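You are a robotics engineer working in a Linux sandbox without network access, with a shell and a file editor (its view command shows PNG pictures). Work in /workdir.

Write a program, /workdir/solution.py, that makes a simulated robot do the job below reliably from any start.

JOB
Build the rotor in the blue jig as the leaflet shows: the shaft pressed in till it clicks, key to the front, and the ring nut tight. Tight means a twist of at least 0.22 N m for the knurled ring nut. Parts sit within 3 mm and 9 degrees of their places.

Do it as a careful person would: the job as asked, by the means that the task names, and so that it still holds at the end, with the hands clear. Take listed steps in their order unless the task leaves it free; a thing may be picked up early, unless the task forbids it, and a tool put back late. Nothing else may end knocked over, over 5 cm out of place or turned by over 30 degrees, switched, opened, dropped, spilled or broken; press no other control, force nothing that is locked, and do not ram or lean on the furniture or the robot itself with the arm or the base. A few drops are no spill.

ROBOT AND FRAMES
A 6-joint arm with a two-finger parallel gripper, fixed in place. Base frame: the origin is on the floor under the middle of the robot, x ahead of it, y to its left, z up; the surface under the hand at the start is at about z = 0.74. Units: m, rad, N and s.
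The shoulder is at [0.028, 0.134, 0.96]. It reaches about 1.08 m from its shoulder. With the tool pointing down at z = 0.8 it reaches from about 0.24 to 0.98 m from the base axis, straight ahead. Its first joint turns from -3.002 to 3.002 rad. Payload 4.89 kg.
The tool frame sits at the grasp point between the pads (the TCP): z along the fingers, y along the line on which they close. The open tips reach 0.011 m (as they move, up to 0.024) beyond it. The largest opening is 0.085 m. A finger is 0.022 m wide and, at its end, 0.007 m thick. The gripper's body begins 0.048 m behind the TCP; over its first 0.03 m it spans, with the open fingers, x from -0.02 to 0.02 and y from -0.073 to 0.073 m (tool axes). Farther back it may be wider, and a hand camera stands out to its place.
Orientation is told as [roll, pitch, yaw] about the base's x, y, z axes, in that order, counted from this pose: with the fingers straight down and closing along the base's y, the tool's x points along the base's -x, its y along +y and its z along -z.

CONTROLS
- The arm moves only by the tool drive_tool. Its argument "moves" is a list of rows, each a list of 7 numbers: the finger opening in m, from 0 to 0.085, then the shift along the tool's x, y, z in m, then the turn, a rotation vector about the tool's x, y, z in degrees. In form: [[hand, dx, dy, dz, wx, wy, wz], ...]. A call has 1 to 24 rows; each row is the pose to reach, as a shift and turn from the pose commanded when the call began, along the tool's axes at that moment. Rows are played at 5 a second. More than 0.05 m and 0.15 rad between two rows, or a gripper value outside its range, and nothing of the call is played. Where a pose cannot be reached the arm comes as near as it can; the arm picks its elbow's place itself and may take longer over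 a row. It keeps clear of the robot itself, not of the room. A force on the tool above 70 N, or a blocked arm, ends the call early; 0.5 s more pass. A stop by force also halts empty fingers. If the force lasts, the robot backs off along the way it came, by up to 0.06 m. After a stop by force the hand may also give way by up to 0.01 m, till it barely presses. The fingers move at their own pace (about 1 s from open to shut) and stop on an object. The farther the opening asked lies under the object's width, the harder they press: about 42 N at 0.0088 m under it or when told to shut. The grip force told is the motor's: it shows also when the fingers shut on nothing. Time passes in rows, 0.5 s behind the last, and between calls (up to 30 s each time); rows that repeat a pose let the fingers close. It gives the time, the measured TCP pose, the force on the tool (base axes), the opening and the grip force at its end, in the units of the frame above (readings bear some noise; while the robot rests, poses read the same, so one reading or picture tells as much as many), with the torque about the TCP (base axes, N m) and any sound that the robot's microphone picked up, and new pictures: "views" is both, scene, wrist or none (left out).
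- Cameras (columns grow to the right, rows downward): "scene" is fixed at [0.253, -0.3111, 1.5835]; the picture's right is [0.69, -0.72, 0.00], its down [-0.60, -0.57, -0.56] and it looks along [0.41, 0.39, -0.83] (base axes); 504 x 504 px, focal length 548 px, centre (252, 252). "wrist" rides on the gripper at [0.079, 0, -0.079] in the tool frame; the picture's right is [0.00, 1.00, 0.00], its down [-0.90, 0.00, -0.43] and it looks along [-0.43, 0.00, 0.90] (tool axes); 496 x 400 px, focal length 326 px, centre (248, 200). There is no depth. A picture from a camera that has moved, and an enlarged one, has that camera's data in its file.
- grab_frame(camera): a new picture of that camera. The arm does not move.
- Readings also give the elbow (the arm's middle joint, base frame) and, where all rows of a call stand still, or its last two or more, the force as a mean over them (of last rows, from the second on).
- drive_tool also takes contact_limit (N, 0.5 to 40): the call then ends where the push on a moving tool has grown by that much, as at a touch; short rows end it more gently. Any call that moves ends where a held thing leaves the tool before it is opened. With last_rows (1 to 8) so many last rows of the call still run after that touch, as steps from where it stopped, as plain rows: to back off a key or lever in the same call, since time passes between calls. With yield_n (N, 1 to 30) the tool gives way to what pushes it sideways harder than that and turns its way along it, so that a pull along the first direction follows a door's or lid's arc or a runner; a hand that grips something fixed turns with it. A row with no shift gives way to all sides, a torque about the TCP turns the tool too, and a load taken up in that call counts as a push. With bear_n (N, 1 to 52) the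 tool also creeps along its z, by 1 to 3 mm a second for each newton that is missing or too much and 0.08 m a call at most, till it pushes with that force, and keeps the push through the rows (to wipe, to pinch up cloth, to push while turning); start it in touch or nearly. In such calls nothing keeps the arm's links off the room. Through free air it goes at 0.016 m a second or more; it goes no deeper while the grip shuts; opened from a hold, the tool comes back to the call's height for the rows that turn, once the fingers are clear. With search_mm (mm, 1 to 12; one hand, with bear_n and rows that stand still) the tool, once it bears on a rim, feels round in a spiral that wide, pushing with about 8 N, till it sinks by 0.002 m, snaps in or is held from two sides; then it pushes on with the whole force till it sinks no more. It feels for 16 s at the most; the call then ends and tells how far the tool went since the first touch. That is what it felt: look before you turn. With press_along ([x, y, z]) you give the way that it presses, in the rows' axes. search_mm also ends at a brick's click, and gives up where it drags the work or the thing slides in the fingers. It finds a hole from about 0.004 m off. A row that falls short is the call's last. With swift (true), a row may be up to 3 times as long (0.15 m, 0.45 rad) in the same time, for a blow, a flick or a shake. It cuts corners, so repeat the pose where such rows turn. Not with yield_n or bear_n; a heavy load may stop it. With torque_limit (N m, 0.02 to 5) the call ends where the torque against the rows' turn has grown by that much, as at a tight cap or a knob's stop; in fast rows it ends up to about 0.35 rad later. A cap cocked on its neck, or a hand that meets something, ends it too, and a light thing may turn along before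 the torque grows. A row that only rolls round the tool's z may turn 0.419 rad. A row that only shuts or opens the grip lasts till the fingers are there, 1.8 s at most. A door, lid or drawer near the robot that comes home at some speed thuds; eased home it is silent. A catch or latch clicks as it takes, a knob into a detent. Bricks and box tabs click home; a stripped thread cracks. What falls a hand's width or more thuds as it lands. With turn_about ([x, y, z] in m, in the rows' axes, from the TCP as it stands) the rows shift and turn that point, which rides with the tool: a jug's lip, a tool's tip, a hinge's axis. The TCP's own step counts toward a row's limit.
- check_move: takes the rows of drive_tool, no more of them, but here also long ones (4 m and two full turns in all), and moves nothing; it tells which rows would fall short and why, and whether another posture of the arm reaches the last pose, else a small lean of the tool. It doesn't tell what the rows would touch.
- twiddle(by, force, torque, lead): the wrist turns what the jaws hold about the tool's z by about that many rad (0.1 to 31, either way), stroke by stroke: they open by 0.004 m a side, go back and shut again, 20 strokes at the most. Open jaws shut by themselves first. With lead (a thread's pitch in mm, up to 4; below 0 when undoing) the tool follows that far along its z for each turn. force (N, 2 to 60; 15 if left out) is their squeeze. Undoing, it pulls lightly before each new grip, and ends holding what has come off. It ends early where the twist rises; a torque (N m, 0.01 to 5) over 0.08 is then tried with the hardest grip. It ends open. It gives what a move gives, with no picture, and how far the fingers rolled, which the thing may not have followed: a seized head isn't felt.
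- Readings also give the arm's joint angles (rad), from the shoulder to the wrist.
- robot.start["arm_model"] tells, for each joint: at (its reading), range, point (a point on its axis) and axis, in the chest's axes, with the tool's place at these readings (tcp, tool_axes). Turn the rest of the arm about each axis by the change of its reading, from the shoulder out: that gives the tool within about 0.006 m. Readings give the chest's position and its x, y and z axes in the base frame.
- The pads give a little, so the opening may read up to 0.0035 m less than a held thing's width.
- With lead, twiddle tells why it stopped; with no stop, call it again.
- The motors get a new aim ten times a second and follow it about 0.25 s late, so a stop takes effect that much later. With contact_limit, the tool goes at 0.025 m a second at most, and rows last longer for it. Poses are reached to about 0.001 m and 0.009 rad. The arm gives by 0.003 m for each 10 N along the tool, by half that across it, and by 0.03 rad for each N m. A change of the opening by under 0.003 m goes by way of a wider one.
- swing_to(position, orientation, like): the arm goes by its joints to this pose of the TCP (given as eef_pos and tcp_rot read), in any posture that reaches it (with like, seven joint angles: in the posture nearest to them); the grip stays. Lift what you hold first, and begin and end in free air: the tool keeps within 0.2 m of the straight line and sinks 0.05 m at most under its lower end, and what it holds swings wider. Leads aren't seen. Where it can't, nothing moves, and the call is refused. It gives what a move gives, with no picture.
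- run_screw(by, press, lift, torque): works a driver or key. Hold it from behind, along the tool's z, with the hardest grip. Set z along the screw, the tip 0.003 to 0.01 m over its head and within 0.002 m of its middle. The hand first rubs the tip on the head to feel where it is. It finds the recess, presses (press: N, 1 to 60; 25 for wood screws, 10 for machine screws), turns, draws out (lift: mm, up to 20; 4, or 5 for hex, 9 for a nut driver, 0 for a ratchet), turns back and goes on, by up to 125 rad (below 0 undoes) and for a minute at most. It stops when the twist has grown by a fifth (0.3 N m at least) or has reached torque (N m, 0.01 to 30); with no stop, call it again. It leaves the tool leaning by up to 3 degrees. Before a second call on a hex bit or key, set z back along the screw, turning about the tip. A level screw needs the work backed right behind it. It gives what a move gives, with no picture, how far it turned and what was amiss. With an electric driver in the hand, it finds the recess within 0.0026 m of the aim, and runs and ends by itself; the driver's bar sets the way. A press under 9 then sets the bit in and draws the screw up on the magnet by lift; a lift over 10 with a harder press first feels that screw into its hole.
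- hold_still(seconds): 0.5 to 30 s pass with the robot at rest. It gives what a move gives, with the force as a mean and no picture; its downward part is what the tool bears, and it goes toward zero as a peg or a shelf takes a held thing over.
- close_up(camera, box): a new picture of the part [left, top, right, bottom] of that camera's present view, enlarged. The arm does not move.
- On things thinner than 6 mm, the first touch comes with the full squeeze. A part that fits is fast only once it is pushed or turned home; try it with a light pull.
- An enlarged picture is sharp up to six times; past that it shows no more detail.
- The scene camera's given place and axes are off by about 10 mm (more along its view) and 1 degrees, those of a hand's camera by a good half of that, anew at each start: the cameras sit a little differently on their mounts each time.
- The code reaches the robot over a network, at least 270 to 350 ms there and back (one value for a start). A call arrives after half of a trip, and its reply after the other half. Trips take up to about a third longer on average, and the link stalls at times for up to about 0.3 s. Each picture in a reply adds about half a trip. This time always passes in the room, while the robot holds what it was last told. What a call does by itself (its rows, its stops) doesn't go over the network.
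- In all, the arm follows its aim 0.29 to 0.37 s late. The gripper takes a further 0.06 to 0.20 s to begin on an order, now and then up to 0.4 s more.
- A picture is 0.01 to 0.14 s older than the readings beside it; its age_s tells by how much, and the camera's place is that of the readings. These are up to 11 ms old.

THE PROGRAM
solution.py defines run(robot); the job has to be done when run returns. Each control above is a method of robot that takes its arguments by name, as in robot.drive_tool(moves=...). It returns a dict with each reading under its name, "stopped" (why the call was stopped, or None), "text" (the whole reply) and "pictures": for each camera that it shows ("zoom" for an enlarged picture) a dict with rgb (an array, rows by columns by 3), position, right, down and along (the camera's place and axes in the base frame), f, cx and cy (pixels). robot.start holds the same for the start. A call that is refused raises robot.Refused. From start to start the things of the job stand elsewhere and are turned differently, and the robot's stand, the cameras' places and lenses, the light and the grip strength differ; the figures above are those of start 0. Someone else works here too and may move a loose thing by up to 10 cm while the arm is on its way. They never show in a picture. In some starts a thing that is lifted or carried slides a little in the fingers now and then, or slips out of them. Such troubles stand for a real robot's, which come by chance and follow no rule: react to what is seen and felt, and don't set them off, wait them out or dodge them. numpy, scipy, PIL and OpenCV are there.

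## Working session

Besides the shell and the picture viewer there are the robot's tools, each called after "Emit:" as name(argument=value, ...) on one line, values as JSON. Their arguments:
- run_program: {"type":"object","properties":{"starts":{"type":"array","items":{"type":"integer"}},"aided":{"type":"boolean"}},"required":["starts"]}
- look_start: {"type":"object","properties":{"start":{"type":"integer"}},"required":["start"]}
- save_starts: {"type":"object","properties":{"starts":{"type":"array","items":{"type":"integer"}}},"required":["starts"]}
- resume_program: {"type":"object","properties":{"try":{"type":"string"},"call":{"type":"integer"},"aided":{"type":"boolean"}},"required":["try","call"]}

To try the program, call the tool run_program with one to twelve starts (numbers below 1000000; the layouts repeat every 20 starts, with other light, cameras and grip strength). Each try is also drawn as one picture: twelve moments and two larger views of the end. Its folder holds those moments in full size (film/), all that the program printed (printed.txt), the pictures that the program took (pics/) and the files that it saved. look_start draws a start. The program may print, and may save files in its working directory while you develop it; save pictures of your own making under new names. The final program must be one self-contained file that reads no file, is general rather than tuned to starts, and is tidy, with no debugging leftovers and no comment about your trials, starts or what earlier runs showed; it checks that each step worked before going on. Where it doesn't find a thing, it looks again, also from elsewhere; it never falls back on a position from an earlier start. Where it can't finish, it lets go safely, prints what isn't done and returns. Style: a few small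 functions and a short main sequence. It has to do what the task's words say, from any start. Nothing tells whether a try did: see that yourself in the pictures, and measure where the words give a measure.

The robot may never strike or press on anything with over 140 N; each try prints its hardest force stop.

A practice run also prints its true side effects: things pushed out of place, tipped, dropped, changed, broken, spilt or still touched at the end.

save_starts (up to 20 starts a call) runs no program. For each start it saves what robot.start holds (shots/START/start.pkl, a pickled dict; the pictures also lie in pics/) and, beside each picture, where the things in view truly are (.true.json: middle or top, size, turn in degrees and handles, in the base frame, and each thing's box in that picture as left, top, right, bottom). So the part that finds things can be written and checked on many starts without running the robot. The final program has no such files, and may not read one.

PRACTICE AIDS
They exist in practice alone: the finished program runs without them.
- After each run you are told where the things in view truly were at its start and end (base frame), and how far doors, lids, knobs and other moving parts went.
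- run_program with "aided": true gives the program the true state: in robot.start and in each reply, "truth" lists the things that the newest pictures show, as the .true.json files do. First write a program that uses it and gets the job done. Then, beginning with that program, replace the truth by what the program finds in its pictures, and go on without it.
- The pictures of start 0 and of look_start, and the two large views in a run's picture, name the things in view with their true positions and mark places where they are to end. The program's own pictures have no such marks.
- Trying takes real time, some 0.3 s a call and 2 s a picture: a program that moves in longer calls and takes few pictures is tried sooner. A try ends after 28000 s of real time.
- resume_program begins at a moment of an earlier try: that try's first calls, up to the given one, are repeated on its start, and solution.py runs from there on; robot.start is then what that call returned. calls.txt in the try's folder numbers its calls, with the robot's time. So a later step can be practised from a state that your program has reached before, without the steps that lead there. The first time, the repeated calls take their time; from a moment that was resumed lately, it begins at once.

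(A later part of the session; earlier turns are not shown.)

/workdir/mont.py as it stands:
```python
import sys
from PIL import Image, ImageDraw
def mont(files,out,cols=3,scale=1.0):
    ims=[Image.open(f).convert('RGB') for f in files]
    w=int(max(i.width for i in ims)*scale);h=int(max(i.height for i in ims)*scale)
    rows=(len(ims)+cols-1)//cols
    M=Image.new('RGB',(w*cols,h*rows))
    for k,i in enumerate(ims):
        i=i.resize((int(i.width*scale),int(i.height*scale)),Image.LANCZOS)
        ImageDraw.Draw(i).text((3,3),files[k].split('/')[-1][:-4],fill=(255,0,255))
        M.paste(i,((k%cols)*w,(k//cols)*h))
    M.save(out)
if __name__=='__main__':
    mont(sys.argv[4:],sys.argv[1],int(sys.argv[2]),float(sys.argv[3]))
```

```bash
cd /workdir && tail -c +9000 runs/007_start0/printed.txt | grep -v '^blob' | cut -c1-330 | sed -e "s/{'mean force': /mf/" | sed -n 175,275p; head -20 runs/007_start0/calls.txt | cut -c1-200
```

```text
fit038 held magnet [1.5, 2.2, -13.6, -0.3, 1.2, -0.2] was [-0.7, 0.0, -9.7, -0.3, -0.0, -0.2]: [664.9, 28.8, 904.1, 0.0, 1.5, 44.5] share 0.60
   t=352.2 [665.8, 25.4, 917.6, 0.3, -0.2, 44.7] F[0.4, 0.2, -0.9] M[0.01, 0.06, 0.0] w=17.8 g=41.9  
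   t=353.5 [665.4, 25.9, 873.7, 0.3, -0.1, 44.7] F[0.6, 0.6, 0.0] M[0.0, -0.02, 0.01] w=17.8 g=41.8  
   t=354.7 [665.8, 25.5, 874.8, 0.3, -0.2, 45.2] F[-0.5, -0.5, -0.2] M[-0.03, -0.01, -0.01] w=17.8 g=42.0  
   t=356.0 [666.6, 24.9, 874.9, 0.2, 0.3, 44.7] F[-0.8, 0.3, -0.6] M[-0.02, -0.01, 0.04] w=17.8 g=42.0  
   t=357.2 [664.8, 25.1, 874.8, 0.3, -0.2, 44.7] F[-0.7, -0.1, 0.4] M[-0.01, -0.01, -0.05] w=17.8 g=41.6  
   t=360.6 [665.6, 24.8, 852.1, 0.2, -0.2, 44.7] F[0.5, 0.0, 0.4] M[-0.03, -0.01, 0.0] w=17.8 g=41.5  
short by 0.8
   t=362.5 [664.9, 25.7, 851.9, 0.2, -0.2, 44.7] F[0.8, -0.6, 0.4] M[0.01, -0.01, 0.0] w=29.6 g=0.0  mf[0.24, -0.34, 0.1]}
   t=364.0 [664.8, 24.5, 915.5, 0.2, -0.2, 44.7] F[-0.5, 0.6, 0.3] M[0.03, 0.01, 0.05] w=29.6 g=0.0  
   t=366.4 [664.9, 24.7, 915.7, 0.2, -0.2, 44.7] F[0.6, -0.3, -0.4] M[-0.02, -0.02, 0.04] w=85.2 g=0.1  
   t=368.3 [664.5, 25.2, 1075.9, 0.1, -0.2, 44.7] F[0.2, 0.1, 0.6] M[0.01, 0.01, 0.01] w=85.2 g=0.1  
   t=370.8 [733.9, -270.1, 1075.8, 0.1, 24.9, -0.2] F[0.0, -0.9, -0.3] M[0.05, -0.03, -0.04] w=85.2 g=0.1  
   t=373.7 [734.3, 9.8, 1076.2, -0.1, 25.1, -0.2] F[0.7, 0.2, -0.4] M[0.0, 0.03, 0.0] w=85.2 g=0.1  
   t=376.9 [733.5, 289.2, 1076.1, 0.2, 24.8, -0.0] F[-0.4, -0.3, -0.1] M[-0.01, 0.01, 0.02] w=85.2 g=0.0  
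things [('jig', [681, 41]), ('ball bearing', [660, -253]), ('end ring', [646, 216]), ('tray', [741, -176]), ('stand', [761, 212]), ('ring nut', [514, -179])]
   t=380.4 [645.1, 217.0, 916.3, 0.2, 0.0, -0.2] F[-0.2, -0.2, 0.3] M[-0.02, -0.01, -0.02] w=85.2 g=0.0  
fit039 find end ring: [644.6, 214.6, 748.0, -0.0, -0.0, -136.4] share 1.00
grip [644.6, 214.6, 760.9, 0.0, 0.0, 20.0] clearance 0.066
   t=382.8 [643.6, 214.4, 916.3, 0.2, 0.0, 20.0] F[0.2, 0.9, 0.3] M[-0.03, 0.0, 0.01] w=70.6 g=0.0  
   t=384.6 [644.4, 214.6, 780.7, 0.2, 0.1, 20.0] F[-0.1, 0.5, 0.1] M[-0.03, -0.01, 0.03] w=70.6 g=0.0  
fit040 near end ring: [644.1, 214.2, 748.0, -0.0, -0.0, -135.4] share 0.66
   t=387.0 [643.9, 214.2, 760.6, 0.2, 0.0, 21.0] F[-0.3, -0.5, -0.4] M[-0.03, 0.01, 0.02] w=70.6 g=0.1  
   t=389.7 [643.8, 214.2, 760.7, -0.1, -0.1, 20.9] F[0.1, 0.0, 0.2] M[0.0, 0.02, 0.02] w=58.1 g=41.0  mf[-0.22, -0.02, 0.11]}
   t=391.5 [642.7, 213.2, 904.1, -0.1, -0.1, 20.9] F[1.0, -0.1, -1.5] M[0.01, 0.0, -0.04] w=58.1 g=41.2  
   t=394.5 [680.0, 39.7, 905.4, 0.2, -0.3, -24.0] F[1.1, 1.6, 0.3] M[0.06, -0.05, 0.02] w=7.2 g=1.8 stopped in row 7: the held thing left the tool; the commanded pose is  {'stopped in row 7': 'the held thing left the tool; the commanded pose is now the measured one'}
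   t=395.7 [679.2, 39.5, 894.1, 0.1, -0.3, -23.5] F[-0.2, -0.4, -0.7] M[0.01, 0.02, 0.0] w=0.1 g=32.9  
   t=397.7 [679.1, 39.4, 914.8, 0.3, -0.1, -23.5] F[0.3, -0.3, 0.1] M[0.01, 0.03, 0.04] w=85.0 g=0.1  
   t=399.5 [679.3, 40.0, 1075.1, 0.3, -0.1, -23.5] F[-0.3, -0.6, 0.0] M[0.0, -0.01, 0.0] w=85.0 g=0.0  
   t=402.0 [732.9, 289.8, 1076.2, 0.1, 24.7, 0.3] F[-0.1, 0.7, -0.6] M[0.01, -0.01, 0.02] w=85.0 g=0.0  
   t=404.9 [734.9, 10.1, 1074.1, 0.2, 25.1, 0.2] F[0.4, 0.0, -0.5] M[0.01, -0.03, -0.02] w=85.0 g=0.1  
   t=408.0 [735.9, -270.5, 1074.8, 0.1, 25.0, 0.2] F[0.2, 0.7, 0.1] M[0.0, -0.03, 0.02] w=85.0 g=0.0  
things [('jig', [682, 40]), ('ball bearing', [659, -253]), ('tray', [740, -176]), ('stand', [761, 211]), ('end ring', [739, 136]), ('ring nut', [515, -180])]
   t=412.2 [736.4, 136.0, 915.0, -0.1, 0.1, 0.2] F[0.0, -0.4, 0.0] M[-0.01, 0.0, 0.02] w=85.0 g=0.1  
fit041 find end ring: [736.6, 136.9, 748.0, 0.0, -0.0, 156.5] share 1.00
grip [736.6, 136.9, 760.9, 0.0, 0.0, -65.0] clearance 0.008
   t=416.1 [735.5, 137.2, 914.8, -0.1, 0.0, -64.6] F[0.1, 0.2, 1.2] M[-0.01, -0.02, 0.01] w=70.0 g=0.0  
   t=417.9 [735.9, 135.5, 779.5, -0.1, 0.0, -64.5] F[0.5, 0.5, -0.1] M[0.01, -0.02, -0.01] w=70.0 g=0.0  
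fit042 near end ring: [737.3, 138.1, 748.0, 0.0, -0.0, 158.6] share 0.61
   t=420.3 [737.4, 139.0, 761.2, -0.1, 0.0, -63.4] F[-1.1, 0.2, -0.7] M[0.01, -0.01, -0.01] w=70.0 g=0.2  
   t=422.4 [737.3, 138.9, 761.4, -0.1, 0.0, -63.4] F[-0.7, -1.1, -0.1] M[-0.03, -0.04, 0.03] w=57.5 g=41.2  mf[-0.14, -0.16, 0.03]}
   t=424.2 [736.8, 139.4, 904.9, -0.1, 0.0, -63.4] F[1.1, -0.3, -1.4] M[0.0, 0.01, 0.06] w=57.5 g=41.3  
   t=425.8 [678.9, 40.9, 905.4, -0.2, 0.1, -42.3] F[0.1, 0.2, -1.7] M[0.02, -0.01, -0.02] w=57.5 g=41.2  
   t=427.1 [679.1, 41.2, 895.1, -0.2, 0.1, -42.4] F[-0.4, 0.2, -1.5] M[-0.04, -0.01, -0.02] w=57.5 g=41.4  
fit043 held end ring [1.8, 0.1, -15.0, -0.1, -0.1, -139.8] was [0.7, 0.0, -13.4, -0.1, 0.1, -138.0]: [680.6, 40.1, 879.8, 0.0, -0.3, 177.8] share 0.87
   t=428.9 [677.7, 41.3, 896.2, 0.3, -0.5, -40.2] F[0.1, 0.0, -1.7] M[0.01, 0.02, 0.01] w=57.5 g=40.9  
   t=430.1 [679.2, 40.3, 895.6, -0.1, 0.1, -40.2] F[-0.9, 0.3, -0.8] M[0.03, 0.02, 0.02] w=57.5 g=40.7  
   t=431.4 [678.1, 41.3, 895.7, -0.1, 0.1, -40.2] F[-0.5, 0.1, -1.2] M[-0.02, 0.0, 0.03] w=57.5 g=40.8  
   t=435.0 [679.1, 41.0, 849.7, -0.1, 0.0, -40.6] F[-1.4, 0.0, 4.1] M[0.0, 0.0, 0.01] w=57.5 g=40.8  
short by 0.6 / 2.6
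   t=437.4 [679.1, 41.0, 849.7, -0.1, -0.0, -40.7] F[0.4, 0.5, -0.3] M[0.0, -0.01, -0.01] w=69.6 g=0.1  mf[-0.15, 0.05, 0.26]}
   t=438.8 [678.1, 41.4, 915.5, -0.1, -0.1, -40.7] F[0.4, -0.5, -0.5] M[-0.02, -0.03, 0.0] w=69.6 g=0.0  
fit044 seated [-0.2, -0.5, 1.2, -0.0, 0.0, -0.8]: [680.2, 40.1, 835.3, 0.0, -0.0, 179.1] share 0.81
   t=441.8 [515.1, -178.8, 915.1, 0.1, 0.0, -0.1] F[-0.5, -0.3, -0.6] M[0.03, -0.02, -0.01] w=85.3 g=0.1  
fit045 find ring nut: [512.1, -181.0, 753.0, 0.0, 0.0, 0.0] share 0.97
grip [512.1, -181.0, 764.8, 0.0, 0.0, 0.0] clearance 1.000
   t=444.4 [512.2, -180.2, 915.3, -0.1, 0.1, -0.2] F[0.4, 0.3, 0.1] M[0.03, -0.01, -0.01] w=46.1 g=0.1  
   t=446.1 [510.9, -179.8, 789.1, -0.0, 0.2, -0.2] F[0.7, 0.1, -0.2] M[0.01, -0.02, 0.02] w=46.1 g=0.0  
fit046 near ring nut: [511.4, -180.8, 753.0, 0.0, 0.0, 0.0] share 0.49
   t=448.4 [511.0, -179.8, 915.0, -0.1, 0.0, -0.2] F[0.3, 0.0, 0.0] M[-0.05, -0.02, 0.0] w=46.1 g=0.1  
   t=450.2 [514.6, -179.0, 914.9, -0.1, 0.1, -0.2] F[0.5, 0.3, -0.6] M[0.03, -0.01, -0.02] w=85.4 g=0.0  
fit047 find ring nut: [512.0, -181.0, 753.0, 0.0, 0.0, 0.0] share 0.99
grip [512.0, -181.0, 764.8, 0.0, 0.0, 0.0] clearance 1.000
   t=452.8 [510.8, -179.9, 915.0, -0.1, 0.1, -0.2] F[0.7, 0.1, 0.0] M[0.03, 0.0, -0.03] w=45.9 g=0.1  
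   t=454.5 [512.0, -180.2, 788.9, -0.0, 0.2, -0.2] F[0.5, 1.0, -0.3] M[0.03, 0.03, 0.0] w=45.9 g=0.1  
fit048 near ring nut: [511.4, -180.7, 753.0, -0.0, 0.0, 0.0] share 0.56
   t=457.1 [511.0, -180.8, 764.7, -0.1, 0.1, -0.2] F[0.6, 0.9, -0.2] M[-0.03, -0.02, 0.0] w=45.9 g=0.1  
   t=458.9 [511.0, -180.7, 764.6, 0.2, -0.1, -0.2] F[1.4, 0.5, 1.6] M[0.05, -0.01, -0.02] w=33.6 g=41.7  mf[0.03, 0.05, 0.26]}
   t=460.8 [509.4, -180.8, 907.4, 0.2, -0.1, -0.2] F[-0.1, -0.2, -0.6] M[-0.03, -0.02, -0.01] w=33.6 g=41.9  
   t=463.2 [678.4, 40.0, 906.9, 0.2, -0.1, -0.2] F[0.4, 0.1, -1.2] M[-0.02, 0.01, 0.0] w=33.6 g=42.0  
   t=464.5 [678.2, 40.0, 898.2, 0.2, -0.1, -0.2] F[-0.3, -0.5, -0.8] M[-0.03, 0.01, -0.01] w=33.6 g=41.7  
fit049 held ring nut [1.7, 0.1, -14.7, 0.0, 1.1, 0.2] was [0.4, 0.0, -11.6, -0.2, 0.1, 0.2]: [679.8, 40.1, 883.4, 0.3, 1.0, 0.0] share 0.82
   t=466.3 [679.7, 40.0, 896.8, 0.2, -0.1, -0.2] F[0.4, -1.0, -1.6] M[-0.06, -0.01, 0.02] w=33.6 g=41.8  
   t=467.5 [679.5, 38.4, 898.4, 0.2, -0.1, 0.3] F[-0.3, -0.6, -1.2] M[0.01, 0.0, -0.02] w=33.6 g=41.5  
   t=468.8 [679.6, 40.1, 898.1, 0.2, -0.1, -0.2] F[0.0, -0.8, -0.9] M[-0.01, -0.05, -0.01] w=33.6 g=41.6  
   t=471.6 [678.9, 39.4, 873.0, 0.2, -0.1, -0.2] F[-0.2, -0.7, 0.3] M[0.02, 0.0, 0.0] w=33.6 g=42.1 stopped in row 10: the force on the tool changed by as much as was ask {'stopped in row 10': "the force on the tool changed by as much as was asked; the commanded pose now lies on the row's line, as far along as the tool got"}
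short by 14.3 / 16.3
   t=541.6 [680.2, 39.9, 869.1, 0.4, 0.4, -159.9] F[0.6, 0.1, 0.2] M[-0.01, 0.0, -0.01] w=50.9 g=0.1  mf[-0.01, -0.18, 0.07], 'fingers rolled': 18.5, 'strokes': 7}
t: 541.6
eef_pos: [0.6797, 0.0403, 0.8698]
tcp_rot: [0.007, 0.007, -2.791]
force: [0.6, 0.1, 0.2]
mean force: [-0.01, -0.18, 0.07]
moment: [-0.01, 0.0, -0.01]
grip_width: 0.0509
grasp_force: 0.1
joint angles: [-0.152, 0.457, 0.0, 1.744, 2.208, 1.574, 2.639]
elbow: [0.2442, -0.022, 1.3427]
chest position: [-0.0001, -0.0002, 0.96]
chest axes: [[1.0, 0.0, 0.0], [0.0, 1.0, 0.0], [0.0, 0.0, 1.0]]
fingers rolled: 18.5
strokes: 7
fit050 seated [-0.9, 0.1, 6.1, 0.0, 0.0, -0.0]: [680.9, 39.5, 853.2, 0.0, -0.0, 179.9] share 0.65
   t=608.6 [680.4, 39.6, 865.9, -0.4, 0.0, -159.4] F[0.2, -0.4, 0.6] M[-0.01, -0.02, -0.02] w=50.9 g=0.0  mf[0.11, -0.15, -0.08], 'fingers rolled': 15.708, 'strokes': 6}
t: 608.6
eef_pos: [0.6799, 0.04, 0.8666]
tcp_rot: [-0.007, 0.0, -2.782]
force: [0.2, -0.4, 0.6]
mean force: [0.11, -0.15, -0.08]
moment: [-0.01, -0.02, -0.02]
grip_width: 0.0509
1 1.4 s drive_tool
2 2.9 s drive_tool
3 5.5 s drive_tool
4 5.9 s grab_frame
5 8.5 s drive_tool
6 8.9 s grab_frame
7 11.6 s drive_tool
8 12.0 s grab_frame
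9 16.3 s drive_tool
10 16.6 s close_up
11 21.8 s drive_tool
12 22.1 s close_up
13 25.2 s drive_tool
14 25.5 s close_up
15 29.7 s drive_tool
16 30.0 s close_up
17 35.9 s drive_tool
18 37.6 s drive_tool
19 37.9 s close_up
20 40.8 s drive_tool
```

```bash
cd /workdir && head -c 1500 shots/0/pics/*scene.true.json; echo; ls runs/007_start0/pics | head -160 | grep png | tr '\n' ' '; python3 mont.py v/a.png 4 0.75 runs/007_start0/fit003.jpg runs/007_start0/fit007.jpg runs/007_start0/fit029.jpg runs/007_start0/fit032.jpg runs/007_start0/fit034.jpg runs/007_start0/fit049.jpg runs/007_start0/fit050.jpg runs/007_start0/fit055.jpg
```

```text
{"time_s": 0.0, "things": [{"name": "end ring", "centre": [0.645, 0.215, 0.744], "size": [0.058, 0.058, 0.008], "yaw": -46.0, "tilt": 0, "foot_top_z": [0.74, 0.748], "box": [185, 212, 216, 238]}, {"name": "lamination pack", "centre": [0.555, 0.045, 0.749], "size": [0.058, 0.058, 0.018], "yaw": -112.0, "tilt": 0, "foot_top_z": [0.74, 0.758], "box": [212, 291, 246, 326]}, {"name": "lamination pack", "centre": [0.601, 0.34, 0.749], "size": [0.058, 0.058, 0.018], "yaw": 101.0, "tilt": 0, "foot_top_z": [0.74, 0.758], "box": [125, 187, 156, 216]}, {"name": "end ring", "centre": [0.594, -0.064, 0.744], "size": [0.058, 0.058, 0.008], "yaw": 15.0, "tilt": 0, "foot_top_z": [0.74, 0.748], "box": [275, 318, 310, 351]}, {"name": "magnet block", "centre": [0.74, -0.108, 0.761], "size": [0.005, 0.018, 0.035], "yaw": -90.0, "tilt": 0, "foot_top_z": [0.744, 0.779], "box": [363, 281, 374, 297]}, {"name": "magnet block", "centre": [0.74, -0.153, 0.761], "size": [0.005, 0.018, 0.035], "yaw": -90.0, "tilt": 0, "foot_top_z": [0.744, 0.779], "box": [385, 297, 396, 313]}, {"name": "magnet block", "centre": [0.74, -0.198, 0.761], "size": [0.005, 0.018, 0.035], "yaw":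 -90.0, "tilt": 0, "foot_top_z": [0.744, 0.779], "box": [407, 314, 419, 330]}, {"name": "magnet block", "centre": [0.74, -0.243, 0.761], "size": [0.005, 0.018, 0.035], "yaw": -90.0, "tilt": 0, "foot_top_z": [0.744, 0.779], "box": [430, 331, 442, 347]}, {"name": "ball bearing", "centre": [0.659, -0.254, 0.744], "size": [0.026, 0.026, 0.008
000_scene.png 000_wrist.png 005_wrist.png 007_wrist.png 010_wrist.png 012_zoom.png 015_zoom.png 017_zoom.png 020_zoom.png 024_zoom.png 026_zoom.png 030_zoom.png 034_zoom.png 041_zoom.png 056_zoom.png 060_zoom.png 064_zoom.png 071_zoom.png 080_zoom.png 083_zoom.png 086_zoom.png 094_zoom.png 102_zoom.png 104_zoom.png 107_zoom.png 110_zoom.png 114_zoom.png 116_zoom.png 119_zoom.png 123_zoom.png 125_zoom.png 129_zoom.png 132_zoom.png 134_zoom.png 138_zoom.png 146_zoom.png 154_zoom.png 157_zoom.png 160_zoom.png 167_zoom.png 179_zoom.png 181_zoom.png 184_zoom.png 191_zoom.png 201_zoom.png 203_zoom.png 206_zoom.png 213_zoom.png 225_zoom.png 227_zoom.png 230_zoom.png 237_zoom.png 246_zoom.png 251_wrist.png 253_wrist.png 255_wrist.png 257_zoom.png 260_zoom.png 270_wrist.png 272_wrist.png 275_wrist.png 277_zoom.png 280_zoom.png 286_zoom.png 294_zoom.png 296_zoom.png 299_zoom.png 302_zoom.png 306_zoom.png 312_zoom.png 319_zoom.png 322_zoom.png 325_zoom.png 328_zoom.png 330_zoom.png 333_zoom.png 336_zoom.png 339_zoom.png 342_zoom.png 345_zoom.png 
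```

```bash
cd /workdir && P=runs/007_start0/pics; python3 mont.py v/a.png 4 0.8 runs/007_start0/fit003.jpg runs/007_start0/fit007.jpg $P/167_zoom.png $P/191_zoom.png $P/179_zoom.png $P/201_zoom.png $P/246_zoom.png $P/184_zoom.png runs/007_start0/fit049.jpg runs/007_start0/fit050.jpg runs/007_start0/fit055.jpg $P/345_zoom.png
```

```text
(no output)
```

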